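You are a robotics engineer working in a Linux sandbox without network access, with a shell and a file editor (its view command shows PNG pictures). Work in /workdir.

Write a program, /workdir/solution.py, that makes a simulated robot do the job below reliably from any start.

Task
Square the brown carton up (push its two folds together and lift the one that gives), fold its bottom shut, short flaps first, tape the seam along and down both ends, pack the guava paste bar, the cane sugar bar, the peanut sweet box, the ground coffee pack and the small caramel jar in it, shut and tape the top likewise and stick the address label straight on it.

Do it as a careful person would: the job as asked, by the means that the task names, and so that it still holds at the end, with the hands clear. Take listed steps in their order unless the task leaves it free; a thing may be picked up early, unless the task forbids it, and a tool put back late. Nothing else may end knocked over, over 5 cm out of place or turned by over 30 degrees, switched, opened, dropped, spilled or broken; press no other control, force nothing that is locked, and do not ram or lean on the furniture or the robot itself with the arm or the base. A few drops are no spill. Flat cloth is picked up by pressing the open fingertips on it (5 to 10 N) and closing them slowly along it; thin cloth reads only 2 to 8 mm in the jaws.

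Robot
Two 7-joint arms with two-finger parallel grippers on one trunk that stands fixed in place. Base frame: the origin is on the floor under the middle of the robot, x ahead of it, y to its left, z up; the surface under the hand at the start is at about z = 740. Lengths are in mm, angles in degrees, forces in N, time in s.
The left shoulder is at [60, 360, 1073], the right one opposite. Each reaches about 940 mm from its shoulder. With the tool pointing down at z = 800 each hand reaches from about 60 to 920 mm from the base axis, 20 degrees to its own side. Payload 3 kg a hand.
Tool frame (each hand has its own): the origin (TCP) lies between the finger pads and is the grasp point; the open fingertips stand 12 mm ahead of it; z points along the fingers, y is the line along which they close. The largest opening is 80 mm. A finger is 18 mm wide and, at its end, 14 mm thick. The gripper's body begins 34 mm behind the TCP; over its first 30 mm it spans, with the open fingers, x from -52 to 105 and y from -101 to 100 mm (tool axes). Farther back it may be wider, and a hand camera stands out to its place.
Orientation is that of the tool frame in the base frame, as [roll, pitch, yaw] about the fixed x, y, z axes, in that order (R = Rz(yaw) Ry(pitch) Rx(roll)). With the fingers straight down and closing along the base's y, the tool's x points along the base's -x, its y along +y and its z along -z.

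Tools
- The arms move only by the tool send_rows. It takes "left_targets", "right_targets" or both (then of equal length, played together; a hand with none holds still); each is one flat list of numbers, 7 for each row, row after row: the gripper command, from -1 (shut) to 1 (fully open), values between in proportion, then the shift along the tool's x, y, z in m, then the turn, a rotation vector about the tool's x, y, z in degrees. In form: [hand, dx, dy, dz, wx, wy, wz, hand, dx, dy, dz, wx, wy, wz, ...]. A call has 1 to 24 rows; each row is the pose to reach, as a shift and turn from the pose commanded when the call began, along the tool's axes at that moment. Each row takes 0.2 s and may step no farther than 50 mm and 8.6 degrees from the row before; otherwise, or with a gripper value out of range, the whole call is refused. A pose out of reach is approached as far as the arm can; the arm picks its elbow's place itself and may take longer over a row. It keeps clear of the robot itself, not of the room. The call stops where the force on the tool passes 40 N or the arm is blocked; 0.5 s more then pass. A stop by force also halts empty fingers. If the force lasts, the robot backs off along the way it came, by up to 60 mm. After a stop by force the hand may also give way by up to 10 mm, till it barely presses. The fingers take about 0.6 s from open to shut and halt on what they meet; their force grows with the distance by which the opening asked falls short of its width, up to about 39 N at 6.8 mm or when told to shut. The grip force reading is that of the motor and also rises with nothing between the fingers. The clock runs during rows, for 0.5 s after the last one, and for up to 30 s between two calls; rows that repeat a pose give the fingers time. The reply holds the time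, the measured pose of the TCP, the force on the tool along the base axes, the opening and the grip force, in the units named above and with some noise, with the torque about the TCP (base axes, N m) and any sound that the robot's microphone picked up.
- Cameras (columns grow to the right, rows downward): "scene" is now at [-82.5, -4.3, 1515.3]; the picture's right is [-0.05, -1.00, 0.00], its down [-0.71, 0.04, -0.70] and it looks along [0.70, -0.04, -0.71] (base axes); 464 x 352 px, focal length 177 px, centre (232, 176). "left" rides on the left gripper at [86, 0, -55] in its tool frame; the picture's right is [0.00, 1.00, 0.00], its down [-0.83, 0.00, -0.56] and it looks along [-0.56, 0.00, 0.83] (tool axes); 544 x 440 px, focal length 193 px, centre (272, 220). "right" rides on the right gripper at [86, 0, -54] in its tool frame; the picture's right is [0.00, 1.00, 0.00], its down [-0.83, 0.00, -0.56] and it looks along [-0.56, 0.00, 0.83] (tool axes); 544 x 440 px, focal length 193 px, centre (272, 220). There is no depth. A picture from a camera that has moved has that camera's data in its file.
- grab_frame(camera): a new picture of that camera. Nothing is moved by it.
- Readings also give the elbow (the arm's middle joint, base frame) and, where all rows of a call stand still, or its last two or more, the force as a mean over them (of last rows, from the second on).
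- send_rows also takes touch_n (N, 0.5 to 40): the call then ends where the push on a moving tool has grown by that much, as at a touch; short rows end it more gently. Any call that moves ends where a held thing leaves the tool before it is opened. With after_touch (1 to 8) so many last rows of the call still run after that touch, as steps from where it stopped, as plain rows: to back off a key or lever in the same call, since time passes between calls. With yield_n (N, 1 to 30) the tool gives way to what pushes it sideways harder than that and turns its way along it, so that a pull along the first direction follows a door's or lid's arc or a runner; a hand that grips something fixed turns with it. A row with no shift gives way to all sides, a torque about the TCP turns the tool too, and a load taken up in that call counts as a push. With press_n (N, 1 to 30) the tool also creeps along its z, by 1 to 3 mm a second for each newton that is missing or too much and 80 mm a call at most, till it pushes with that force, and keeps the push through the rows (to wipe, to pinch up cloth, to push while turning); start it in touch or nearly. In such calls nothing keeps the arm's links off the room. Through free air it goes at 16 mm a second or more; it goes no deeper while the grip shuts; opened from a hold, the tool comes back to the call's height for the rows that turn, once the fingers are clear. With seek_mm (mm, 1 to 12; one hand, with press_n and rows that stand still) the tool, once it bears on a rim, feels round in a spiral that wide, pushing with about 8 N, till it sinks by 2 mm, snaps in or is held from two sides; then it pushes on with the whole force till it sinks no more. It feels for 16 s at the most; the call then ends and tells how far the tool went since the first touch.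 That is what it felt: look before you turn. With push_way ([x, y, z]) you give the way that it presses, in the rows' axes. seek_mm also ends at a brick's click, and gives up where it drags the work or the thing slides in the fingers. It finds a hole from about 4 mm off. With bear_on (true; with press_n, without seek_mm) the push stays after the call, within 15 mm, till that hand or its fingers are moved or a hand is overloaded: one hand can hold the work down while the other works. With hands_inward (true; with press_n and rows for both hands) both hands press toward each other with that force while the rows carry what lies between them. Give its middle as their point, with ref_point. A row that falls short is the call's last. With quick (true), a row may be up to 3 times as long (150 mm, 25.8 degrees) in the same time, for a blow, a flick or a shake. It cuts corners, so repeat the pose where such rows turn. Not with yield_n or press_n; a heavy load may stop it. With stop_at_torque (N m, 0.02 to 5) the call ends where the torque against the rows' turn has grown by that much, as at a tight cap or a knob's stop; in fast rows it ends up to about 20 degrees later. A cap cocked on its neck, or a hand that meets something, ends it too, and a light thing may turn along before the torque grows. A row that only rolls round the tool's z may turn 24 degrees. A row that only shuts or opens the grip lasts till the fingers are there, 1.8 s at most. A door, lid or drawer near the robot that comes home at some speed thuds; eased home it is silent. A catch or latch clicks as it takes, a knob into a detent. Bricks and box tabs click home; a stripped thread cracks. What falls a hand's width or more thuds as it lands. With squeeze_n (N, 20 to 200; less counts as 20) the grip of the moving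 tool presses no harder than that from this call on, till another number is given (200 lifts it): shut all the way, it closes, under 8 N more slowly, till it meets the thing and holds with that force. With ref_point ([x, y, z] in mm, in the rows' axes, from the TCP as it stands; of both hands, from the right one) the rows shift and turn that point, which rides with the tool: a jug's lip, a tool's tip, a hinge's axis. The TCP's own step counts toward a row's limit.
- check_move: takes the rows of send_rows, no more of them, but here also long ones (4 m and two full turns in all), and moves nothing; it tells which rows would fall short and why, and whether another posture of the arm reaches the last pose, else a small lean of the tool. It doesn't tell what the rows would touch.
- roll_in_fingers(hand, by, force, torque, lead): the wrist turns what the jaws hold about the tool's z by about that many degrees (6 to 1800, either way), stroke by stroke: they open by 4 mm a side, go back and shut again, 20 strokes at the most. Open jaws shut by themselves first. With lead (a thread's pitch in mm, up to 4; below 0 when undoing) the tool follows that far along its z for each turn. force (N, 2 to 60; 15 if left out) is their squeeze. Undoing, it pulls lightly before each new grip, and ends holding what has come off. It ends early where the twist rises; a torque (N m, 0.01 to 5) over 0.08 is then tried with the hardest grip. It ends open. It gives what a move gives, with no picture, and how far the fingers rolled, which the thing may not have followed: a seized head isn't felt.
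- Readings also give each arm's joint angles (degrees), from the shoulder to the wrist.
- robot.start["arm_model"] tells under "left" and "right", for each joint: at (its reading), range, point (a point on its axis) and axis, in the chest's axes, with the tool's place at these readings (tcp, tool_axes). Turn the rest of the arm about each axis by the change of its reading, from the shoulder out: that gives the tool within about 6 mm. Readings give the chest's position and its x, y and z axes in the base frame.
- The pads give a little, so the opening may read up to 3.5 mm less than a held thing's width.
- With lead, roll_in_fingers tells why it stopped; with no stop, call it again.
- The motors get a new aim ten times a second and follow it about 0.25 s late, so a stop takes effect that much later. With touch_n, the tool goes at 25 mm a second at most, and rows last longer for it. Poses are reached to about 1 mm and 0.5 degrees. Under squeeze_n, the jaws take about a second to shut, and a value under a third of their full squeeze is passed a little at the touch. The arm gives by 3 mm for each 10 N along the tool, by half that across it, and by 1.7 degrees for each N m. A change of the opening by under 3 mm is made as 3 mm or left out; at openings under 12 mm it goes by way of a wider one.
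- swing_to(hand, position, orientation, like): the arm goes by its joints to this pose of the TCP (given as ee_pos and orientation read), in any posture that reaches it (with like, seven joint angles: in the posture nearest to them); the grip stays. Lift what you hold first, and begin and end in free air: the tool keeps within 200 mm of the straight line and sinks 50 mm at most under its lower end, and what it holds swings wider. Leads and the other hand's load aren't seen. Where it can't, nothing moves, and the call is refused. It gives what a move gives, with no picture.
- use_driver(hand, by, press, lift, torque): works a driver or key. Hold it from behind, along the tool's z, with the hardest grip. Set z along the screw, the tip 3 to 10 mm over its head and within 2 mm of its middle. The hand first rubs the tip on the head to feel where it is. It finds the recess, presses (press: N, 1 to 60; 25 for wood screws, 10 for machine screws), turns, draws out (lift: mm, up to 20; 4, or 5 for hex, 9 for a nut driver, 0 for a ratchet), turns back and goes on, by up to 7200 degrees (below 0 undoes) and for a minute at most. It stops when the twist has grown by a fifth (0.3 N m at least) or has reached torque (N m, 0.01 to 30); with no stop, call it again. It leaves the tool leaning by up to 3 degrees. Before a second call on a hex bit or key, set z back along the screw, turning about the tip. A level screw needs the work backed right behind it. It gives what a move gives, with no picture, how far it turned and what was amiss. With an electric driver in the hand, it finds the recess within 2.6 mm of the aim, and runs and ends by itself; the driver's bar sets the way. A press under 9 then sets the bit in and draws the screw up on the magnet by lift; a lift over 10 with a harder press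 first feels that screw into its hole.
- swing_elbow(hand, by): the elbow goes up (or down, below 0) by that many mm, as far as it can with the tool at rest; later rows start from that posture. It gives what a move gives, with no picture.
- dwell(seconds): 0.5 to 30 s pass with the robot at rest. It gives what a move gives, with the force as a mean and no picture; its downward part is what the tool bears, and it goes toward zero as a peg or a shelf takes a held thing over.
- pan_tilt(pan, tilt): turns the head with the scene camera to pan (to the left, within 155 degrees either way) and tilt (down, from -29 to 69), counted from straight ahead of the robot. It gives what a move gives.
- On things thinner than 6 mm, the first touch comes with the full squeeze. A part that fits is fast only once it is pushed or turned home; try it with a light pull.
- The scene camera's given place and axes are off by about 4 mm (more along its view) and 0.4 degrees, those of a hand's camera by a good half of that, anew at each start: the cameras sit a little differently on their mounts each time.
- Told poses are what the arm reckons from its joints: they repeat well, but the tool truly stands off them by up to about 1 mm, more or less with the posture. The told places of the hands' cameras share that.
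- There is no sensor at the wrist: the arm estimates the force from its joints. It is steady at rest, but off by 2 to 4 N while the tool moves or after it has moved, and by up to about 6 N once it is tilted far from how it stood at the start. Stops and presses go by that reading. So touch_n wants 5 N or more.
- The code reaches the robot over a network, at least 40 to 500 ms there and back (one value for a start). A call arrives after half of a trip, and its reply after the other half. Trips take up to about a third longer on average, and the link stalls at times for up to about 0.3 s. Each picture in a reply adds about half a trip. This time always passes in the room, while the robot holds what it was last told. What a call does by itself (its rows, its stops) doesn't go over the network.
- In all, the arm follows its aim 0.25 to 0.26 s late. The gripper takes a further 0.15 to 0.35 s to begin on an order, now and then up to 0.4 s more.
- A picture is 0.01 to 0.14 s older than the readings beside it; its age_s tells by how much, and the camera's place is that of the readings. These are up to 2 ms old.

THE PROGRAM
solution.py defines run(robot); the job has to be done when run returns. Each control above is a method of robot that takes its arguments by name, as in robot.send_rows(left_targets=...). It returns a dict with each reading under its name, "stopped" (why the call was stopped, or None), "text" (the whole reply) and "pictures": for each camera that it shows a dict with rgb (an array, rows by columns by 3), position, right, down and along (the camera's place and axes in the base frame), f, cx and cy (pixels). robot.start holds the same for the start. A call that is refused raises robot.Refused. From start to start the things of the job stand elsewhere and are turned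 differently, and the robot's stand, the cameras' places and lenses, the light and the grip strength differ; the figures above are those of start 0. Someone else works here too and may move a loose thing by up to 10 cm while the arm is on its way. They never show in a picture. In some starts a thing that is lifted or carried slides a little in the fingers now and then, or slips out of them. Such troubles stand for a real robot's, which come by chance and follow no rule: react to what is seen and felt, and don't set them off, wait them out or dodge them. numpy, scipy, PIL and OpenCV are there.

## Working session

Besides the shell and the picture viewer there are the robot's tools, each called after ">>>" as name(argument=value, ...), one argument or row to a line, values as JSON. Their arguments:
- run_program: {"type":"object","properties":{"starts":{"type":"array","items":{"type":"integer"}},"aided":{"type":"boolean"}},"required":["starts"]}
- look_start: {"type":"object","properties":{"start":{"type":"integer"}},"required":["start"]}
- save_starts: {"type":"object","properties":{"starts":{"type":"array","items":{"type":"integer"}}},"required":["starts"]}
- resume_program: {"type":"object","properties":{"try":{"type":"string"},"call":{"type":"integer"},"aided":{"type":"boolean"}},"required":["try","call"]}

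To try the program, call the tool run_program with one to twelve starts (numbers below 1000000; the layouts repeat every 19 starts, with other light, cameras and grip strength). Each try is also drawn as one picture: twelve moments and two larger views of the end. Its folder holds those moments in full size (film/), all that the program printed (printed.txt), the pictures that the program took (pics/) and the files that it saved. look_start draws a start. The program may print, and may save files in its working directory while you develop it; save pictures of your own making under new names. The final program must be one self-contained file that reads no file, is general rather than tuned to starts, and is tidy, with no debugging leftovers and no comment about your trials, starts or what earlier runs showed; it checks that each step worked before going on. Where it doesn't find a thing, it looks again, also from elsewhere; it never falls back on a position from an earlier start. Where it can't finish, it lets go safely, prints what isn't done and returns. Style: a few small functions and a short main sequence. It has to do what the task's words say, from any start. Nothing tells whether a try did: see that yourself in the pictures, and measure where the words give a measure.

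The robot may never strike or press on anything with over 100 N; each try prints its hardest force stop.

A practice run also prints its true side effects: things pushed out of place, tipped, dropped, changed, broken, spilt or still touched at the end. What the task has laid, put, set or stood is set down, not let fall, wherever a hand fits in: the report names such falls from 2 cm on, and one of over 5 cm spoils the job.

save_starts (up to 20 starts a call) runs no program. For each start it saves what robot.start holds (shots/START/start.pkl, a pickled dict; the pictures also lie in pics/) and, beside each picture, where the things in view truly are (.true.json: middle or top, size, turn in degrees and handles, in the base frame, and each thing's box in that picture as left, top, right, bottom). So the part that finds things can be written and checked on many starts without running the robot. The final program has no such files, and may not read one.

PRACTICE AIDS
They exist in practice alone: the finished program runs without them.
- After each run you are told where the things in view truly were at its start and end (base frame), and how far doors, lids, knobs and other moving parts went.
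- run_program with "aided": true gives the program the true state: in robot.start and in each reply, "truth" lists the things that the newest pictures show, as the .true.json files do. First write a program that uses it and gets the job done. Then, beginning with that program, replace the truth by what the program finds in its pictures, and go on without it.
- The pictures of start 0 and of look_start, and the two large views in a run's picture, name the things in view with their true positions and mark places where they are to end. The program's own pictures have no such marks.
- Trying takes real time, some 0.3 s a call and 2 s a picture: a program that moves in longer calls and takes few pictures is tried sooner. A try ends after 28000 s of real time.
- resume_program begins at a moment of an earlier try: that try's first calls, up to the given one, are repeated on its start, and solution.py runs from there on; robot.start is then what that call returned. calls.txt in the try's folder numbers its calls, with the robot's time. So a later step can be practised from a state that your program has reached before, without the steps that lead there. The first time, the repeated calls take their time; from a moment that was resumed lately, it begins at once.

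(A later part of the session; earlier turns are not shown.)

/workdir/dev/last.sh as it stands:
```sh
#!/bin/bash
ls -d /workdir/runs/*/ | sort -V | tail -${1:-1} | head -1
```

```bash
cd /workdir/dev; cat p/d_bench.py p/e_square.py p/f_flaps.py
```

```text
# ---------------------------------------------------------------- finding things

LOOKOUTS = ((620, 330, 1100), (700, 480, 1060), (700, 200, 1120), (560, 100, 1200))


def fit_thing(view, name, guess):
    return fit([view], name, guess, x=8, y=8, yaw=0 if name == JAR else 6)


def spot(view, name, hidden):
    """The thing as it lies in a view, or None."""
    yaws = {JAR: [0], LABEL: range(-60, 61, 10), GUN: range(-180, 180, 10)}.get(name, range(-90, 90, 10))
    found = [(1.15, None)]
    for _ in range(3):
        guess, score = search(view, name, COLOURED[name], yaws, hidden)
        thing, share = fit_thing(view, name, guess)
        found.append((score + share if score > 0.35 and share > 0.65 else 0, thing))
        if score + share > 1.45:
            break
        hidden = hidden + guess.blocks()
    return max(found, key=lambda result: result[0])[1]


class Bench(Arms):
    """The arms, with what their cameras have found on the table."""

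    def __init__(self, robot):
        super().__init__(robot)
        self.things, self.carton, self.gun_place = {}, None, None

    def view(self, hand):
        return View(self.robot.grab_frame(camera=hand)["pictures"][hand])

    def lookouts(self, *hands):
        """Views of the table from one place after another."""
        for x, y, z in LOOKOUTS:
            for hand in hands:
                place = vec(x, SIDES[hand] * max(y, 200 * (len(hands) - 1)), z)
                if np.linalg.norm(self.aim[hand][0] - place) > 5:
                    self.swing(hand, place, down(-X))
            yield [self.view(hand) for hand in hands]

    def obstacles(self, *but):
        return [b for name, thing in self.things.items() if name not in but
                for b in replace(thing, shape=SOLID[name]).blocks()]

    def find(self, *names):
        """Look for things that lie on one side of the table."""
        missing = list(names)
        for (view,) in self.lookouts("left" if names[0] in GOODS else "right"):
            for name in list(missing):
                thing = spot(view, name, self.carton.blocks() + self.obstacles(*missing))
                if thing:
                    self.things[name] = thing
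                    missing.remove(name)
            if not missing:
                return
        raise Failed("not to be seen: " + ", ".join(missing))

    def approach(self, hand, name, grasp):
        """Hover before a thing, seeing that it still lies there. Gives the way point that grasps it."""
        for _ in range(4):
            before = self.things[name]
            p, R, opening = grasp(before)
            hover = p - 130 * R[:, 2]
            self.swing(hand, hover + 90 * Z, R)
            self.move(**{hand: (hover, R, opening)})
            self.things[name], share = fit_thing(self.view(hand), name, before)
            if share < 0.8:
                self.shift(hand, 90 * Z)
                self.find(name)
            elif np.linalg.norm(self.things[name].at(0, 0, 0) - before.at(0, 0, 0)) < 12:
                return grasp(self.things[name])
        raise Failed(f"the {name} does not stay in its place")

    def find_flat_carton(self):
        for views in self.lookouts(*SIDES):
            guess = max((search(view, "card", bar(272, 412, 12), range(-30, 31, 10)) for view in views),
                        key=lambda result: result[1])[0]
            self.carton, share = fit(views, "card", Carton(guess.x, guess.y, guess.yaw, "lying", 2), x=16, y=16, yaw=6)
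            if share > 0.9:
                return self.carton
        raise Failed("the carton is not to be seen")

    def measure_carton(self, **expected):
        """Look at the carton from both sides, starting from what is expected of it."""
        carton = replace(self.carton, **expected)
        bends = {} if carton.stance == "lying" else dict(near=16, far=16, left=16, right=16)
        for height in (1190, 1250):
            for hand, side in SIDES.items():
                self.swing(hand, vec(600, carton.y + 220 * side, height), down(side * Y, -22))
            carton, share = fit([self.view(hand) for hand in SIDES], "card", carton, x=12, y=12, yaw=6, corner=8, **bends)
            if share > 0.85:
                self.carton = carton
                return carton
        raise Failed("the carton does not look as it should")


# ---------------------------------------------------------------- squaring the carton

def at_folds(carton, corner, apart=0):
    """Both hands' fingers against the lying carton's folds while it opens to that corner angle."""
    c, s = cs(corner)
    edge = 120 + 85 * cs(carton.corner)[0] + np.interp(corner - carton.corner, (0, 40, 70), (0, 5, -50))
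    height = 7.5 + 170 * s - np.interp(corner, (55, 80), (0, 12))
    squeeze = 1 - apart
    return dict(left=(carton.at(0, edge + max(9, 54 - 55 * c / s) - squeeze, 13.5), down(carton.w), 50),
                right=(carton.at(0, edge - 249 - 170 * c - 2 * s + squeeze, max(height, 13.5)), down(-carton.w), 50))


def above_by(ways, height):
    return {hand: raised(way, height) for hand, way in ways.items()}


def in_turn(*ways):
    """Way points for both hands, one after another, as a list for each hand."""
    return {hand: [way[hand] for way in ways] for hand in ways[0]}


def slide_flat(bench):
    """Slide the flat carton under the fingertips to where both hands have room at its folds."""
    def fingertips(carton):
        return {hand: (carton.at(-30, 120 * side, 22.5 - 0.75 * side), down(-carton.u), 60)
                for hand, side in SIDES.items()}

    def clearance(carton):
        return min(room(at_folds(carton, 2, 12).values(), bench.obstacles()),
                   gap(skin(carton_outline(carton), 20), bench.obstacles()))

    goal = roomiest([Carton(586, y, 0, "lying", 2) for y in nearest_first(-45, -150, 100)], clearance, 10)
    for _ in range(4):
        carton = bench.find_flat_carton()
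        if np.hypot(carton.x - goal.x, carton.y - goal.y) < 8 and abs(carton.yaw) < 3:
            return
        bench.move(**in_turn(above_by(fingertips(carton), 140), above_by(fingertips(carton), 12)))
        bench.move(**fingertips(carton), step=4)
        bench.move(**fingertips(goal), step=15, swivel=2)
        bench.move(**above_by(fingertips(goal), 150))
    raise Failed("the flat carton does not follow the fingers")


def carton_outline(carton):
    return Block(carton.at(0, 0, 6), vec(WALL / 2 + FLAP, END + SIDE, 6), turn(Z, carton.yaw))


def open_out(bench):
    """Push the folds together and lift the one that gives until the side walls stand upright."""
    carton = bench.carton
    start = at_folds(carton, carton.corner, 12)
    for hand, (p, R, _) in start.items():
        bench.swing(hand, p + 160 * Z, R)
    bench.move(**in_turn(above_by(start, 30), start))
    bench.move(**at_folds(carton, carton.corner), step=4)
    bench.press("right", 27, carton.w)
    inward = (bench.aim["right"][1].T @ carton.w).tolist()
    for height, force in ((21, 27), (33, 27), (53, 27), (78, 25), (103, 20), (128, 15)):
        rise = TABLE + height - bench.aim["right"][0][2]
        if rise > 0:
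            bench.shift("right", rise * Z, step=rise / 6, press_n=force, push_way=inward)
    bench.move(**in_turn(*(at_folds(carton, corner) for corner in steps(48, 88, 3))))


def overbend(bench):
    """Pass the upright tube from hand to hand and bend it past square, since the creases spring back."""
    carton = bench.carton
    bench.press("right", 12, -Z, rows=10, bear_on=True)
    middle = (bench.pose("right")[0] - carton.at(0, 0, 0)) @ carton.w + 130
    for hand, place in (("left", middle + 70), ("right", middle - 90)):
        clear = bench.aim[hand][0] + 18 * (SIDES[hand] * carton.w + Z)
        bench.move(**{hand: [(clear,), (vec(*clear[:2], TABLE + 215),), (carton.at(0, place, 215),)]})
        bench.move(**{hand: (carton.at(0, place, 195),)}, step=10)
        bench.press(hand, 12, -Z, bear_on=True)
        require(bench.pose(hand)[0][2] > TABLE + 170, "the carton has not opened")
    bench.move(left=[raised(bench.aim["left"], 40), (carton.at(-30, middle + 330, 280),)])
    top = bench.aim["right"][0]
    bench.move(right=[(top + 170 * (-c * carton.w + (s - 1) * Z),) for c, s in map(cs, steps(92, 136, 2))], press_n=12)
    top = bench.pose("right")[0] - 30 * carton.w
    bench.move(right=[(top + 45 * Z,), (top + 120 * Z,)], step=10)
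    bench.shift("right", 100 * Z)
    bench.carton = replace(carton, y=carton.at(0, middle, 0)[1], corner=88)


def square_up(bench):
    if bench.carton.corner > 2:
        bench.measure_carton()
    if bench.carton.corner < 8:
        slide_flat(bench)
    bench.carton = replace(bench.carton, corner=max(bench.carton.corner, 2.5))
    open_out(bench)
    overbend(bench)
    require(bench.measure_carton().corner > 55, "the carton has sprung back")


def work_spot(bench):
    """Where the standing carton leaves room for taking the gun and the goods: x, y and yaw."""
    low = gun_in_reach(bench, bench.things[GUN]).at(GRIP, 0, 0)[1] + 262
    high = min((thing.y - 275 for name, thing in bench.things.items() if name in GOODS and thing.x < 760), default=0)
    y = max(low, min(-30, high))
    return dict(x=628, y=y, yaw=-45 + 0.07 * (y + 30))


def stand_up(bench):
    """Take the lying tube by its upper bottom flap and stand it with that end up."""
    carton = bench.carton
    goal = Carton(**work_spot(bench), stance="bottom up", corner=carton.corner)
    p, R = carton.at(-121, -SIDE * cs(carton.corner)[0], 175), frame(carton.u, -carton.w)
    bench.park("left")
    bench.move(right=[(p - 30 * carton.u + 150 * Z, down(-carton.u), 40), (p + 80 * (Z - carton.u), R),
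                      (p - 40 * carton.u,), (p,)])
    bench.grip("right", 0)
    require(bench.width("right") > 1.2, "the flap is not between the fingers")
    bench.shift("right", 170 * Z, step=25)
    hanging = goal.at(0, 0, 158) - goal.across
    bench.move(right=[(hanging + 60 * Y, down(-Y)), (hanging, down(-goal.u))])
    bench.move(right=(goal.at(0, 0, FLAP - 10) - goal.across,), step=10)
    bench.grip("right", 28)
    bench.shift("right", 120 * Z)
    bench.carton = goal
    bench.measure_carton()


# ---------------------------------------------------------------- the flaps

def on_flap(carton, hand, kind, angle, lean=0.0, radius=66.0, face=1):
    """Fingertips on the outer (1) or inner (-1) face of the long or short flap on that hand's side."""
    if kind == "long":
        out, hinge = SIDES[hand] * carton.w, carton.at(0, 0, 0) + SIDES[hand] * carton.across
    else:
        out, hinge = -SIDES[hand] * carton.u, carton.at(-SIDES[hand] * END, 0, -CARD)
    (c, s), R = cs(angle), down(out, -lean)
    normal = face * (c * out + s * Z)
    return hinge + radius * (c * Z - s * out) + (2 + 9 * abs(normal @ R[:, 0])) * normal - 12 * R[:, 2], R, 50


def spread(bench, kind):
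    """Bend a pair of upright flaps outward so far that they stay there."""
    def inside(angle):
        return {hand: on_flap(bench.carton, hand, kind, angle, face=-1) for hand in SIDES}

    for hand, (p, R, _) in inside(12).items():
        bench.swing(hand, p + vec(0, 60 * SIDES[hand], 130), R)
    bench.move(**in_turn(above_by(inside(12), 70), *map(inside, (12, *range(8, -101, -6)))))
    bench.move(**in_turn(*map(inside, (-80, -60, -40)), above_by(inside(-40), 130)))


def fold_short_flaps(bench):
    """Fold both short flaps in together, past shut, since they spring back half of the way."""
    carton = bench.carton

    def outside(angle):
        lean, radius = np.interp(angle, (0, 60, 105, 135), (0, 12, 15, 2)), np.interp(angle, (0, 90, 135), (68, 58, 50))
        return {hand: on_flap(carton, hand, "short", angle, lean, radius) for hand in SIDES}

    first = min(carton.near, carton.far, 0) - 14
    reach = END + 26 + FLAP * cs(first + 104)[0]
    for hand, (p, R, _) in outside(first).items():
        beside = vec(*carton.at(-SIDES[hand] * reach, 0, 0)[:2], p[2])
        bench.swing(hand, beside + 125 * Z, R)
        bench.move(**{hand: (beside, R, 50)})
    bench.move(**in_turn(*map(outside, steps(first, 105, 5))))
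    bench.move(**in_turn(*map(outside, steps(109, 127, 4))))
    bench.move(**in_turn(*map(outside, range(127, 40, -10)), above_by(outside(45), 60)))
    bench.move(left=(carton.at(-120, 100, 170),), right=(carton.at(120, -150, 170),))


def fold_long_flaps(bench):
    """Hold the short flaps flat with the left fingertips and fold the long flaps over them."""
    carton = bench.carton

    def outside(hand, angle):
        lean, radius = np.interp(angle, (-60, 0, 60), (10, 25, 38)), np.interp(angle, (0, 60), (66, 52))
        return on_flap(carton, hand, "long", angle, lean, radius)

    def fold(hand):
        beside = carton.at(0, 190 * SIDES[hand], 20)
        bench.move(**{hand: [(beside + 110 * Z, *outside(hand, -66)[1:]), (beside,)]})
        for angles in (steps(-66, 0, 6), steps(4, 16, 4), steps(22, 58, 6)):
            bench.move(**{hand: [outside(hand, angle) for angle in angles]})
            require(np.linalg.norm(bench.force(hand)) < 20, "a long flap jams")
        bench.move(**{hand: [outside(hand, angle) for angle in steps(64, 93, 6)]})

    bench.swing("left", carton.at(0, 100, 170), down(carton.w))
    bench.swing("right", carton.at(0, -190, 170), outside("right", -66)[1])
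    bench.move(left=[(carton.at(0, 40, 130), None, 80), (carton.at(0, 40, 55),)])
    bench.move(left=(carton.at(0, 40, 7),), step=8)
    fold("right")
    bench.move(left=[(carton.at(0, 45, 70),), (carton.at(0, 100, 130),)])
    fold("left")
    bench.move(**{hand: [*(outside(hand, angle) for angle in range(80, 10, -10)), (carton.at(0, 150 * side, 170),)]
                  for hand, side in SIDES.items()})


def spread_long_flaps(bench):
    spread(bench, "long")
    carton = bench.measure_carton(left=-50, right=-50)
    require(max(carton.left, carton.right) < -30, "the long flaps do not stay spread")


def spread_short_flaps(bench):
    spread(bench, "short")
    carton = bench.measure_carton(near=-50, far=-50)
    require(max(carton.near, carton.far) < -30, "the short flaps do not stay spread")


def shut_short_flaps(bench):
    fold_short_flaps(bench)
    carton = bench.measure_carton(near=64, far=64)
    require(min(carton.near, carton.far) > 40, "the short flaps do not stay in")


def shut_long_flaps(bench):
    fold_long_flaps(bench)
    carton = bench.measure_carton(near=75, far=75, left=45, right=45)
    require(min(carton.left, carton.right) > 25, "the long flaps do not stay in")
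```

```bash
cd /workdir/dev; cat p/g_tape.py p/h_flip.py p/i_pack.py p/j_label.py p/k_main.py
```

```text
# ---------------------------------------------------------------- the tape

GRIP, GUN_PITCH = 50.0, 26.0
GUN_TO_TOOL = down(X, GUN_PITCH)
ROLLER = GUN_TO_TOOL.T @ vec(233 - GRIP, -31, 0)


def gun_grasp(gun):
    """So pitched that the handle's end rests against the hand and the gun cannot swivel."""
    return gun.at(GRIP, 0, 29), turn(Z, gun.yaw) @ GUN_TO_TOOL, 40


def gun_in_reach(bench, gun):
    """The gun, moved aside just as far as the hand needs beside the label feeder."""
    options = [replace(gun, x=x, y=y) for x, y, _ in (gun.at(0, aside, 0) for aside in (0, *range(10, 41, 5)))]
    return roomiest(options, lambda option: room([gun_grasp(option)], bench.obstacles(GUN)), 6)


def take(bench, hand, way, width):
    """Move in, shut the fingers and see that something of that width is between them."""
    p, R, opening = way
    bench.move(**{hand: (p - 40 * R[:, 2], R, opening)})
    require(not bench.move(**{hand: way}, step=5, touch_n=14), "something is in the way of the fingers")
    bench.grip(hand, 0)
    require(abs(bench.width(hand) + 1 - width) < 4, "the fingers have missed")


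def slide_gun(bench, goal):
    def upright(gun):
        return gun.at(GRIP, 0, 45), down(heading(gun.yaw)), 40

    if np.hypot(goal.x - bench.things[GUN].x, goal.y - bench.things[GUN].y) > 7:
        take(bench, "right", bench.approach("right", GUN, upright), 22)
        bench.move(right=raised(upright(goal)[:2], 1), step=8, swivel=2)
        bench.grip("right", 40)
        bench.shift("right", 150 * Z)
        bench.things[GUN] = goal


def take_gun(bench):
    bench.find(GUN)
    bench.gun_place = bench.gun_place or bench.things[GUN]
    slide_gun(bench, gun_in_reach(bench, bench.things[GUN]))
    take(bench, "right", bench.approach("right", GUN, gun_grasp), 22)
    bench.shift("right", 30 * Z, step=8)
    bench.shift("right", 270 * Z)


def put_gun_down(bench):
    gun = gun_in_reach(bench, bench.gun_place)
    p, R, _ = gun_grasp(gun)
    bench.move(right=[(vec(*p[:2], bench.carton.at(0, 0, 70)[2]), R), (p + 30 * Z,)])
    bench.move(right=(p - Z,), step=6)
    bench.grip("right", 40)
    bench.shift("right", 230 * Z)
    bench.things[GUN] = gun


def rolling(carton, u, z, slant):
    """Puts the gun's roller there. At slant 0 the gun points down, at 90 back along the seam."""
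    c, s = cs(slant)
    R = frame(-carton.w, -s * carton.u - c * Z) @ GUN_TO_TOOL
    return carton.at(u, 0, z) - R @ ROLLER, R, 0


def roll(bench, *places, step=6, **options):
    return bench.move(right=[rolling(bench.carton, *place) for place in places], step=step, **options)


def feel_wall(bench, u, z, slant):
    require(roll(bench, (u, z, slant), step=3, touch_n=5), "the roller finds no wall")
    p, R = bench.pose("right")
    return (p + R @ ROLLER - bench.carton.at(0, 0, 0)) @ bench.carton.u


def roll_on_top(bench, u):
    p, R, _ = rolling(bench.carton, u, 0, -4)
    bench.move(right=(vec(*p[:2], bench.aim["right"][0][2]), R), step=10, press_n=10, push_way=(R.T @ -Z).tolist())


def tape_far_end(bench):
    """Hold the flaps shut with the left hand, and roll up the far wall and onto the top."""
    carton = bench.carton
    slant, elbow = (62, 1120) if carton.stance == "bottom up" else (57, 1100)
    p, R, _ = rolling(carton, 175, -50, slant)
    bench.move(right=(vec(780, carton.y - 260, 1130), rolling(carton, 0, 0, 0)[1]))
    bench.swing("right", vec(*p[:2], 1050), R, [5 + carton.yaw, 62, 55, 70, 35, 45, -35])
    bench.swing("left", carton.at(-70, 120, 170), down(-carton.u, -10))
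    bench.move(left=[(carton.at(-70, 0, 120), None, 80), (carton.at(-70, 0, 75),)])
    bench.move(left=(carton.at(-70, 0, 19),), step=8)
    bench.press("left", 24, -Z, rows=10, bear_on=True)
    roll(bench, (175, -50, slant), (152, -50, slant), step=20)
    wall = feel_wall(bench, 120, -50, slant)
    roll(bench, *[(wall - 5.5, -50, slant)] * 2, (wall - 5.5, -25, slant + 5), (wall - 5.5, 1, slant + 8))
    roll(bench, (wall + 2, 2, slant + 8), (wall, 11, 50), (wall - 8, 18, 25), step=12)
    bench.elbow("right", elbow)
    roll(bench, (wall - 15, 18, 10), step=12)
    bench.elbow("right", elbow)
    roll(bench, (wall - 19, 18, -4), (wall - 19, 15, -4), step=12)
    bench.press("right", 10, -Z, rows=5)
    return wall


def tape_seam_and_near_end(bench, wall):
    """Roll along the seam, the left hand giving way, then down the near wall, and cut the tape."""
    carton = bench.carton
    roll_on_top(bench, 25)
    bench.move(left=(carton.at(-70, 0, 40),), step=6)
    bench.move(left=[(carton.at(-70, 20, 80),), (carton.at(-50, 90, 80), down(carton.w, -30), 20), (carton.at(20, 75, 50),)])
    bench.move(left=(carton.at(20, 66, 15),), step=6)
    bench.press("left", 20, -Z, bear_on=True)
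    roll_on_top(bench, wall + 17)
    roll(bench, (wall + 15, 18, -4), (wall + 2, 14, -35), (wall - 5, -3, -68), step=12)
    wall = feel_wall(bench, wall + 15, -3, -68)
    roll(bench, *[(wall + 7, -3, -68)] * 2, (wall + 7, -52, -70))
    bench.sounds.clear()
    for slant in (-60, -52, -46, -40):
        roll(bench, (wall + 5, -52, slant))
    require("snap" in bench.sounds, "the tape is not cut")
    roll(bench, (wall - 15, -52, -55))
    bench.move(left=[(carton.at(20, 90, 100),), (vec(560, carton.y + 380, 1150), down(-X))])
    bench.move(right=[rolling(carton, wall - 20, 50, -70), (carton.at(-120, 0, 100), turn(Z, carton.yaw) @ GUN_TO_TOOL)])


def tape_shut(bench):
    take_gun(bench)
    tape_seam_and_near_end(bench, tape_far_end(bench) - 271)
    put_gun_down(bench)
    carton = bench.measure_carton(near=90, far=90, left=90, right=90)
    require(min(carton.left, carton.right) > 70, "the tape does not hold the flaps")


def return_gun(bench):
    bench.find(GUN)
    slide_gun(bench, bench.gun_place)


# ---------------------------------------------------------------- turning the carton over

def round_corners(x, y, z, yaw, apart):
    """Both hands' open fingers round two opposite upright edges of the carton."""
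    def way(side):
        out = -side * heading(yaw - 45)
        return vec(x, y, z) + side * turn(Z, yaw) @ vec(-120, 88.5, 0) + (apart - 16) * out, down(out), 50
    return {hand: way(side) for hand, side in SIDES.items()}


def on_end_walls(x, y, z, roll_, apart):
    """Both hands' fingertips on the end walls of the carton, which lies along y and is rolled about it."""
    c, s = cs(np.interp(roll_, (0, 180), (8, -8)))

    def way(out):
        R = turn(Y, roll_) @ frame(-c * out - s * Z, s * out - c * Z)
        return vec(x, y, z) + (123.6 + 9 * abs(s) + apart) * out - 12 * R[:, 2], R, 80
    return {hand: way(side * Y) for hand, side in SIDES.items()}


def carry_between(bench, hold, places, squeeze):
    """Close in on the carton with both hands, take it through the places and let go."""
    bench.move(**hold(*places[0], 18))
    bench.move(**hold(*places[0], 5), step=8)
    bench.move(**hold(*places[0], -squeeze), step=2.5)
    for start, end in zip(places, places[1:]):
        bench.move(**in_turn(*(hold(*place, -squeeze) for place in np.linspace(start, end, 7)[1:])), step=20, swivel=6)
    bench.move(**hold(*places[-1], 18), step=6)
    bench.move(**hold(*places[-1][:2], 1030, places[-1][3], 18))


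def turn_over(bench):
    carton = bench.carton
    y = roomiest(nearest_first(-20, -130, 130),
                 lambda y: room(on_end_walls(630, y, 848, 0, 25).values(), bench.obstacles()), 9)
    for hand, (p, R, _) in round_corners(carton.x, carton.y, 1030, carton.yaw, 18).items():
        bench.swing(hand, p, R)
    bench.move(**round_corners(carton.x, carton.y, 990, carton.yaw, 18))
    carry_between(bench, round_corners, [(carton.x, carton.y, 917, carton.yaw), (630, y, 917, -90)], 1)
    bench.move(**on_end_walls(630, y, 1020, 0, 25))
    carry_between(bench, on_end_walls, [(630, y, z, roll_) for z, roll_ in (
        (848, 0), (950, 0), (950, 90), (950, 180), (840, 180), (821, 180))], 6)
    bench.carton = Carton(630, y, -90, "upright")
    bench.measure_carton()


def move_to_work_spot(bench):
    """Lead the open carton by its right long flap."""
    carton, goal = bench.carton, replace(bench.carton, **work_spot(bench))

    def pinch(share, height):
        there = replace(carton, **{name: np.interp(share, (0, 1), (getattr(carton, name), getattr(goal, name)))
                                   for name in ("x", "y", "yaw")})
        return there.at(0, -SIDE, height), down(there.u)

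    bench.park("left")
    bench.swing("right", *pinch(0, 190))
    bench.move(right=[(*pinch(0, 135), 40), pinch(0, 65)])
    bench.grip("right", 0)
    bench.move(right=[pinch(share, 67) for share in np.linspace(0, 1, 9)], step=12)
    bench.grip("right", 40)
    bench.move(right=pinch(1, 190))
    bench.carton = goal
    carton = bench.measure_carton()
    require(np.hypot(carton.x - goal.x, carton.y - goal.y) < 15, "the carton has not come along")


# ---------------------------------------------------------------- packing

Slot = namedtuple("Slot", "u w z pitch roll facing")
SLOTS = {COFFEE: Slot(64, -12, -47, 10, -24, 1), PEANUT: Slot(-64, -12, -49, 10, 24, 1),
         GUAVA: Slot(0, 27, -69, 26, 0, 1), CANE: Slot(0, 27, -42, 26, 0, 1), JAR: Slot(0, -51, -42, 26, 0, -1)}


def in_reach(way):
    p, R, _ = way
    out = (p - SHOULDERS["left"]) * (1, 1, 0)
    return np.linalg.norm(out) < 792 + 3 * np.degrees(np.arcsin(R[:, 2] @ unit(out)))


def goods_grasp(name, thing, twist, pitch, roll_=0):
    _, width, height = GOODS[name]
    opening = min(80, width + (28 if twist % 180 and name != JAR else 20))
    return thing.at(0, 0, height - (pitch > 20) * 4), down(heading(thing.yaw + twist), pitch, roll_), opening


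def grasp_room(bench, name, way):
    """The room that the hand has at a grasp; less than none where the arm does not get there."""
    p, R, opening = way
    if not in_reach(way) or abs((bearing(R[:, 0]) + 180) % 360 - 180 - bearing(p - SHOULDERS["left"])) > 125:
        return -100
    return room([way, (p - 60 * R[:, 2], R, opening)], bench.obstacles(name) + bench.carton.blocks())


def best_grasp(bench, name, thing, styles):
    """The twist, pitch and roll with which to take a thing, and the room that this leaves."""
    def clearance(style):
        return grasp_room(bench, name, goods_grasp(name, thing, *style))

    style = roomiest(styles, clearance, 4)
    return style, clearance(style)


def packing_styles(name):
    return [(twist, SLOTS[name].pitch) for twist in (range(0, 360, 20) if name == JAR else (0, 180))]


def lift_goods(bench, name, style):
    take(bench, "left", bench.approach("left", name, lambda thing: goods_grasp(name, thing, *style)), GOODS[name][1])
    bench.shift("left", 40 * Z, step=12)


def set_down(bench, name, p):
    bench.move(left=(p + 60 * Z,))
    bench.move(left=(p,), step=5, touch_n=5)
    bench.grip("left", GOODS[name][1] + 10)
    bench.shift("left", 200 * Z)


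def bring_into_the_open(bench, name):
    """Take a thing in whatever way it can be taken, and put it where the hand has room."""
    thing = bench.things[name]
    styles = [(twist + half, pitch, roll_) for roll_ in (0, 10, -10) for twist in (0, 15, -15, 30, -30)
              for pitch in (26, 10, 38) for half in (0, 180)]
    style, _ = best_grasp(bench, name, thing, styles)
    spots = [replace(thing, x=x, y=y, yaw=0) for x, y in product(range(760, 580, -40), range(200, 601, 40))]
    spots.sort(key=lambda spot: np.hypot(spot.x - thing.x, spot.y - thing.y))
    spot = roomiest(spots, lambda spot: min(grasp_room(bench, name, goods_grasp(name, spot, 0, 10)),
                                            gap(skin(*placed(bar(*GOODS[name]), spot.at(0, 0, 0), np.eye(3))),
                                                bench.obstacles(name)) - 10), 15)
    lift_goods(bench, name, style)
    p, R, _ = goods_grasp(name, spot, 0, style[1])
    bench.move(left=[raised(bench.aim["left"], 50), (p + 90 * Z, R)])
    set_down(bench, name, p)
    bench.find(name)


def pack(bench, name):
    carton, slot = bench.carton, SLOTS[name]
    bench.find(name)
    if best_grasp(bench, name, bench.things[name], packing_styles(name))[1] < 1:
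        bring_into_the_open(bench, name)
    lift_goods(bench, name, best_grasp(bench, name, bench.things[name], packing_styles(name))[0])
    p, R = carton.at(slot.u, slot.w, slot.z), down(slot.facing * carton.w, slot.pitch, slot.facing * slot.roll)
    bench.move(left=(vec(*bench.aim["left"][0][:2], 970) - 50 * X,))
    bench.swing("left", vec(640, carton.y + 280, 1000), down(Y))
    bench.move(left=(vec(*p[:2], 990), R))
    set_down(bench, name, p)
    del bench.things[name]


# ---------------------------------------------------------------- the label

def along_label(way, slope):
    """Pointing along a level direction and down by slope, one finger above the other."""
    c, s = cs(slope)
    return frame(c * way - s * Z, np.cross(way, Z))


def take_label(bench):
    """Pinch the end that overhangs the feeder and peel the label off."""
    bench.find(LABEL)
    p, R, opening = bench.approach("right", LABEL, lambda label: (
        label.at(-48, 0, 86), along_label(heading(label.yaw), 40), 30))
    back = -37 * heading(bench.things[LABEL].yaw)
    bench.move(right=[(p + back + 60 * Z, R), (p + back,)])
    bench.move(right=(p,), step=8)
    bench.grip("right", 0)
    bench.shift("right", 27 * Z, step=6)
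    bench.move(right=[(p + 0.2 * back + 77 * Z,), (p + back + 140 * Z,)], step=9)


def lay_label(bench):
    """Touch down the label's free end, lay it about that end and draw the fingers out."""
    carton = bench.carton
    R, end = along_label(carton.u, 55), carton.at(57, -42, 1)

    def held(slope, length):
        c, s = cs(slope)
        return end + length * (s * Z - c * carton.u), R

    bench.move(right=[raised(bench.aim["right"], 50), raised(held(64, 120), 50)])
    bench.move(right=held(64, 120), step=10)
    bench.move(right=[held(63, 110), held(45, 110), held(30, 108), held(19, 106)], step=6)
    bench.grip("right", 16)
    p = bench.aim["right"][0]
    bench.move(right=[(p - 20 * carton.u + 3 * Z,), (p - 50 * carton.u + 13 * Z,)], step=4)
    bench.shift("right", 100 * Z - 30 * carton.u, step=10)


def rub_label(bench):
    carton = bench.carton
    R = down(-carton.w)
    bench.swing("right", carton.at(40, -42, 140), R)
    for w in (-42, -20, -64):
        bench.move(right=(carton.at(45, w, 24), R, 20))
        bench.press("right", 6, -Z)
        bench.shift("right", -90 * carton.u, step=10, press_n=6)
        bench.shift("right", 20 * Z)
    bench.shift("right", 120 * Z)


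def stick_label(bench):
    take_label(bench)
    lay_label(bench)
    rub_label(bench)


# ---------------------------------------------------------------- the job

def survey(bench):
    bench.park()
    bench.find_flat_carton()
    bench.find(GUN, LABEL)
    bench.find(*GOODS)


def let_go(bench):
    """Set down what a hand holds, and take both hands up and away."""
    for hand in SIDES:
        bench.aim[hand] = (*bench.pose(hand), bench.aim[hand][2])
        bench.grip(hand, min(80, bench.width(hand) + 15))
    bench.move(**{hand: (vec(*bench.aim[hand][0][:2], max(1080, bench.aim[hand][0][2])),) for hand in SIDES})
    bench.park()


STEPS = [("find the things", survey), ("square the carton up", square_up), ("stand it bottom up", stand_up),
         ("spread the long bottom flaps", spread_long_flaps), ("fold the short bottom flaps", shut_short_flaps),
         ("fold the long bottom flaps", shut_long_flaps), ("tape the bottom", tape_shut),
         ("turn the carton over", turn_over), ("set it straight", move_to_work_spot),
         ("spread the long top flaps", spread_long_flaps), ("spread the short top flaps", spread_short_flaps),
         *((f"pack the {name}", partial(pack, name=name)) for name in SLOTS),
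         ("fold the short top flaps", shut_short_flaps), ("fold the long top flaps", shut_long_flaps),
         ("tape the top", tape_shut), ("stick the label on", stick_label), ("put the gun back", return_gun),
         ("clear the hands", Bench.park)]


def run(robot):
    bench = Bench(robot)
    for number, (title, step) in enumerate(STEPS):
        step(bench)
```

```bash
cd /workdir/dev; cat bld.py dbg.py lg.sh ld.py; cat lay.json | head -c 3000; ls ../runs | tail -8
```

```text
#!/usr/bin/env python3
# bld.py            -> final program;  bld.py dev [last] [run first]  -> with logging, steps first..last
import sys,glob,pickle,py_compile
src=''.join(open(f).read().rstrip('\n')+'\n\n\n' for f in sorted(glob.glob('/workdir/dev/p/*.py'))).rstrip('\n')+'\n'
a=sys.argv[1:]
if a:
    last=int(a[1]) if len(a)>1 else 99; first=0; state=None
    if len(a)>2:
        first=int(a[3]); d=glob.glob(f'/workdir/runs/{a[2]}_*')[0]; state=pickle.load(open(f'{d}/state{first}.pkl','rb')); print('resume',d.split('/')[-1],'call',state[0])
    src+=f'\nFIRST,LAST,STATE={first},{last+1},{state!r}\n'+open('/workdir/dev/dbg.py').read()
open('/workdir/solution.py','w').write(src); py_compile.compile('/workdir/solution.py',doraise=True); print('built',src.count('\n'),'lines')


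# ================================================================ dev only
import time, traceback, pickle, json
np.set_printoptions(precision=0, suppress=True, linewidth=200)
_log = open('log.txt', 'w'); _truth = {}; _n = [0]
def log(*a): print(*a, file=_log, flush=True)
def _i(v): return '[' + ' '.join('%d' % round(x) for x in v) + ']'
def _note(r):
    for t in r.get('truth', []): _truth[t['name']] = t
def _angles():
    o = []
    for n, t in sorted(_truth.items()):
        if 'now' in t and 'back wall' not in n and 'right wall' not in n and abs(t['now']) > .6: o.append(''.join(w[0] for w in n.split()[2:]) + '=%d' % round(t['now']))
    return ' '.join(o)
_call = Arms.call
def call(self, tool, hands, **a):
    who = [f.name for f in traceback.extract_stack()[:-1] if f.name not in ('_run_code','_run_module_as_main','run_path','_run_module_code','call','play','move','shift','<genexpr>','run','<module>','wrapped','attempt')][-2:]
    try: return _call(self, tool, hands, **a)
    finally:
        l = self.last; _note(l)
        extra = [x[:110] for x in l['text'].split('\n') if any(w in x for w in ('stopped in', 'out of reach', 'leant', 'heard'))]
        log(f"  {_n[0]} t{l['t']:.0f} {'>'.join(who)}", *[f"{h[0]}{_i(l[h+'_ee_pos'])} F{_i(l[h+'_force'])} w{l[h+'_width']:.1f}" + (f" q{_i(l[h+'_joint angles'])}" if tool != 'send_rows' else '') for h in hands or ['right']], *extra)
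Arms.call = call
_views = []
def view(self, hand):
    r = self.robot.grab_frame(camera=hand); _note(r); v = View(r['pictures'][hand]); v.n = _n[0]; v.hand = hand; return v
Bench.view = view
_fit = fit
def fit(views, colour, thing, **strides):
    t0 = time.time(); out, share = _fit(views, colour, thing, **strides); ims = []
    for v in views:
        im = np.ascontiguousarray(v.picture['rgb'][..., ::-1]).copy()
        m = outline(im.shape[:2], [v.project(corners(b)) for b in out.blocks()])
        cv2.drawContours(im, cv2.findContours(m, cv2.RETR_LIST, cv2.CHAIN_APPROX_NONE)[0], -1, (0, 255, 0), 1); ims.append(im[:330])
    if colour == 'card': pickle.dump(([{k: x for k, x in v.picture.items()} for v in views], thing.__dict__, out.__dict__, {k: t for k, t in _truth.items() if 'carton' in k}), open(f'fit{views[0].n:03d}.pkl', 'wb'))
    if colour == 'card': cv2.imwrite(f'fit{views[0].n:03d}_{colour[:5]}.jpg', np.hstack(ims))
    if colour == 'card':
        msg = f"{out.stance} {out.x:.0f} {out.y:.0f} {out.yaw:.1f} c{out.corner:.0f} flaps {_i((out.near, out.far, out.left, out.right))}"
        t = _truth.get('brown carton inside'); w = _truth.get('brown carton back wall')
        if t: msg += f" | true in {_i(t['top'])} yaw {t['yaw']} bw {_i(w['centre']) if w else ''} {_angles()}"
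    else:
        msg = f"{out.x:.0f} {out.y:.0f} {out.yaw:.0f}"
        t = next((t for n, t in _truth.items() if colour in n and 'goal' not in n), None)
        if t:
            c = t['handles'][0] if colour == GUN else t['centre']; per = 360 if colour == GUN else 180
            dy = (out.yaw - t['yaw'] - 90 * (colour == LABEL) + per / 2) % per - per / 2
            msg += f" | err {out.x - c[0]:.1f} {out.y - c[1]:.1f} {dy * (colour != JAR):.1f} tilt {t['tilt']}"
    log(f"FIT {views[0].n} {colour[:8]} {share:.2f} {msg}")
    return out, share
Bench.fit = None
_plain = [(t, s) for t, s in STEPS]
def _wrap(i, title, step):
    def wrapped(bench):
        log(f"STEP {i} {title} n={_n[0]} t={bench.last['t']:.0f}")
        pickle.dump((_n[0], {k: (t.x, t.y, t.yaw) for k, t in bench.things.items()}, bench.carton and bench.carton.__dict__, bench.gun_place and (bench.gun_place.x, bench.gun_place.y, bench.gun_place.yaw)), open(f'state{i}.pkl', 'wb'))
        try: return step(bench)
        except Exception as e:
            log('FAIL', i, title, type(e).__name__, str(e)[:200], '@', '>'.join(f.name for f in traceback.extract_tb(e.__traceback__)[1:]))
            for c in ('scene', 'left', 'right'): _note(bench.robot.grab_frame(camera=c))
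            log('   ', _angles()); raise
    return wrapped
STEPS = [(t, _wrap(i, t, s)) for i, (t, s) in enumerate(_plain)][FIRST:LAST]
_init = Bench.__init__
def init(self, robot):
    class Counted:
        start, Refused = robot.start, robot.Refused
        def __getattr__(_, name):
            def f(**a):
                _n[0] += 1; return getattr(robot, name)(**a)
            return f
    _init(self, Counted())
    if STATE:
        _n[0], things, carton, gun = STATE
        self.things = {k: Thing(*v, COLOURED[k]) for k, v in things.items()}
        self.carton = carton and Carton(**carton); self.gun_place = gun and Thing(*gun, COLOURED[GUN])
Bench.__init__ = init
_run = run
def run(robot):
    try: _run(robot)
    except (Failed, robot.Refused) as e: print('ended:', str(e)[:100])
#!/bin/bash
# lg.sh [run-index-from-end|run number] : steps, fits, failures, plus the calls before a failure
if [ ${#1} -ge 3 ]; then D=$(ls -d /workdir/runs/$1_*); else D=$(/workdir/dev/last.sh $1); fi; echo $D
grep -E -B${2:-3} "^FAIL" $D/log.txt | grep -E "^  [0-9]" > /tmp/pre.txt
awk 'NR==FNR{p[$0]=1;next} /^(STEP|FIT|FAIL|    )/||($0 in p)||/out of reach|leant|heard|force on the tool passed|blocked/' /tmp/pre.txt <(echo; cat $D/log.txt) | cut -c1-${3:-200}
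import sys,json,glob,time
for f in sorted(glob.glob('/workdir/dev/p/*.py')): exec(open(f).read())
np.set_printoptions(precision=2,suppress=True,linewidth=200)
def pic(f):
    c=json.load(open(f[:-4]+'.json')); c={k:np.array(v) for k,v in c.items()}; c['rgb']=cv2.imread(f)[...,::-1]; return c
def V(run,n): return View(pic(glob.glob(f'/workdir/runs/{run}_*/pics/{n:03d}_*.png')[0]))
def g(a,lo,hi): return cv2.cvtColor(np.uint8(np.clip((a-lo)/(hi-lo),0,1)*255),cv2.COLOR_GRAY2BGR)
{"0": {"flat": [710.0, -10.0, 0.0], "guava": [575.0, 258.0, -54.0], "cane": [755.0, 309.0, -83.0], "peanut": [847.0, 295.0, 52.0], "coffee": [794.0, 488.0, 75.0], "jar": [665.0, 386.0, -84.0], "label": [695.0, -485.0, 0.0], "gun": [631.0, -337.0, 2.0]}, "1": {"flat": [685.6384046693228, -41.83058025925882, 6.0], "guava": [700.0, 299.0, 13.0], "cane": [581.0, 307.0, 30.0], "peanut": [703.0, 540.0, 98.0], "coffee": [857.0, 242.0, 94.0], "jar": [581.0, 513.0, -90.0], "label": [728.0, -510.0, -15.0], "gun": [708.0, -313.0, -5.0]}, "2": {"flat": [710.0, -110.0, 0.0], "guava": [610.0, 180.0, -88.0], "cane": [729.0, 157.0, 79.0], "peanut": [841.0, 340.0, -168.0], "coffee": [698.0, 369.0, -10.0], "jar": [868.0, 136.0, -170.0], "label": [695.0, -585.0, 0.0], "gun": [631, -437, 2]}, "3": {"flat": [710.0, -60.0, 0.0], "guava": [640.0, 247.0, 70.0], "cane": [889.0, 184.0, 103.0], "peanut": [727.0, 263.0, 109.0], "coffee": [784.0, 404.0, -85.0], "jar": [615.0, 386.0, -27.0], "label": [695.0, -535.0, 0.0], "gun": [631.0, -387.0, 2.0]}, "4": {"flat": [710.0, 90.0, 0.0], "guava": [705.0, 369.0, -170.0], "cane": [699.0, 594.0, -83.0], "peanut": [860.0, 403.0, -34.0], "coffee": [831.0, 554.0, 152.0], "jar": [570.0, 477.0, -170.0], "label": [695.0, -385.0, 0.0], "gun": [631.0, -237.0, 2.0]}, "5": {"flat": [723.0764439872385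, -75.8944910110258, 10.0], "guava": [644.0, 219.0, -94.0], "cane": [749.0, 217.0, 169.0], "peanut": [934.0, 243.0, -67.0], "coffee": [765.0, 371.0, -84.0], "jar": [865.0, 455.0, -39.0], "label": [665.0, -553.0, -27.0], "gun": [671.0, -330.0, -9.0]}, "6": {"flat": [691.0764439872385, -68.89449101102582, 10.0], "guava": [622.0, 216.0, 133.0], "cane": [860.0, 263.0, -134.0], "peanut": [738.0, 280.0, -119.0], "coffee": [865.0, 412.0, 116.0], "jar": [680.0, 434.0, -130.0], "label": [674.0, -577.0, 20.0], "gun": [646.0, -390.0, 0.0]}, "7": {"flat": [711.1490457983616, 75.0069401226029, -9.0], "guava": [609.0, 428.0, 155.0], "cane": [720.0, 357.0, -85.0], "peanut": [840.0, 366.0, -103.0], "coffee": [904.0, 495.0, -53.0], "jar": [737.0, 530.0, -31.0], "label": [705.0, -370.0, -25.0], "gun": [656.0, -204.0, -8.0]}, "8": {"flat": [704.4662810167224, -7.4568382049573785, 15.0], "guava": [616.0, 301.0, -99.0], "cane": [697.0, 403.0, 104.0], "peanut": [918.0, 271.0, 93.0], "coffee": [830.0, 305.0, -80.0], "jar": [715.0, 301.0, -162.0], "label": [880.0, -528.0, 36.0], "gun": [711.0, -337.0, 2.0]}, "9": {"flat": [710.0, 40.0, 0.0], "guava": [670.0, 318.0, 95.0], "cane": [769.0, 333.0, 143.0], "peanut": [866.0, 470.0, 98.0], "coffee": [739.0, 458.0, 68.0], "jar": [567.0, 366.0, 1.0], "label": [695.0, -435.0, 0.0], "gun": [631.0, -287.0, 2.0]}, "10": {"flat": [710.0, -60.0, 0.0], "guava": [806.0, 346.0, -155.0], "cane": [671.0, 233.0, 81.0], "peanut": [859.0, 243.0, 49.0], "coffee": [708.0, 439.0, -9.0], "jar": [587.0, 319.0, 78.0], "label": [695.0, -535.0, 0.0], "gun": [631.0, -387.0, 2.0]}, "11": {"flat": [739.4897727833056, -31.238628485071246, -3.0], "guava"088_start36
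089_start0
090_start0
091_start0
092_start0
093_start0
093_start21
093_start26
```

```bash
cd /workdir; cut -c1-230 runs/093_start21/log.txt | tail -50
```

```text
STEP 0 find the things n=0 t=0
  1 t2 park>swing l[620 328 1100] F[0 0 1] w80.1 q[2 1 1 113 0 66 3]
  2 t3 park>swing r[620 -330 1100] F[-2 0 -1] w80.1 q[6 1 -3 113 0 66 3]
FIT 3 card 0.99 lying 708 -112 0.2 c2 flaps [0 0 0 0] | true in [665 -25 828] yaw -90.0 bw [710 -195 752] lw=2
FIT 5 tape gun 0.87 628 -438 3 | err -3.0 -1.5 0.6 tilt 0
FIT 5 address  1.00 692 -588 2 | err -3.0 -3.0 1.5 tilt 0
FIT 6 ground c 0.90 697 368 -9 | err -1.0 -0.8 1.1 tilt 0
FIT 6 peanut s 0.96 840 339 12 | err -0.8 -1.2 0.2 tilt 0
FIT 6 guava pa 0.97 611 180 -88 | err 1.0 -0.2 0.1 tilt 0
FIT 6 cane sug 0.96 728 158 79 | err -1.0 1.5 0.4 tilt 0
FIT 6 small ca 0.81 863 138 0 | err -4.8 2.0 -0.0 tilt 0
STEP 1 square the carton up n=6 t=3
FIT 7 card 0.99 lying 706 -113 -0.8 c2 flaps [0 0 0 0] | true in [665 -25 828] yaw -90.0 bw [710 -195 752] lw=2
  9 t10 square_up>slide_flat l[676 10 775] F[1 -1 0] w59.9 r[675 -232 775] F[1 -1 1] w59.9
  10 t12 square_up>slide_flat l[678 7 764] F[-2 2 8] w59.6 r[675 -232 765] F[-2 -3 5] w59.9
  11 t14 square_up>slide_flat l[558 5 764] F[4 0 7] w59.9 r[557 -236 765] F[2 -2 2] w60.2
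  12 t16 square_up>slide_flat l[556 5 910] F[1 0 -1] w59.9 r[556 -235 910] F[0 0 -1] w59.9
  13 t18 lookouts>swing l[620 329 1100] F[0 1 1] w59.9 q[5 1 -2 113 0 66 3]
  14 t20 lookouts>swing r[620 -330 1100] F[-1 1 2] w59.9 q[4 1 -1 113 0 66 3]
FIT 15 card 0.98 lying 592 -115 1.5 c2 flaps [0 0 0 0] | true in [551 -28 828] yaw -88.0 bw [601 -196 752] lw=2
  17 t22 open_out>swing l[587 109 913] F[1 0 1] w59.9 q[12 18 14 120 -6 42 -59]
  18 t25 open_out>swing r[598 -340 915] F[0 -2 1] w59.9 q[-1 12 4 129 -1 40 -88]
  19 t28 square_up>open_out l[586 111 754] F[0 -1 1] w50.1 r[599 -340 755] F[-1 -1 0] w50.1
  20 t29 square_up>open_out l[588 99 754] F[0 3 1] w50.1 r[598 -329 755] F[-2 -5 1] w50.1
  21 t31 open_out>press r[598 -319 755] F[-2 -26 0] w50.1
  22 t33 square_up>open_out r[598 -318 761] F[-1 -28 0] w50.1
  23 t35 square_up>open_out r[598 -316 773] F[-1 -24 2] w50.1
  24 t36 square_up>open_out r[599 -312 794] F[-2 -25 4] w49.8
  25 t38 square_up>open_out r[598 -306 818] F[1 -19 4] w49.8
  26 t40 square_up>open_out r[598 -298 843] F[-2 -10 6] w49.8
  27 t42 square_up>open_out r[597 -286 866] F[1 -5 1] w50.1
  28 t45 square_up>open_out l[592 99 762] F[-4 20 21] w50.1 r[598 -223 911] F[0 -17 11] w50.1
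  29 t48 overbend>press r[598 -222 907] F[0 -16 11] w50.1
  30 t51 square_up>overbend l[590 -22 956] F[0 0 1] w50.1
  31 t52 square_up>overbend l[590 -22 934] F[1 1 2] w50.1
  32 t54 overbend>press l[590 -22 914] F[0 0 2] w50.1
  33 t56 square_up>overbend r[592 -177 938] F[0 -1 0] w50.1
  34 t56 square_up>overbend r[595 -182 935] F[1 -2 0] w50.1
  35 t58 overbend>press r[595 -182 901] F[0 0 0] w50.1
FAIL 1 square the carton up Failed the carton has not opened @ square_up>overbend>require
    ltf=1 lw=22
```

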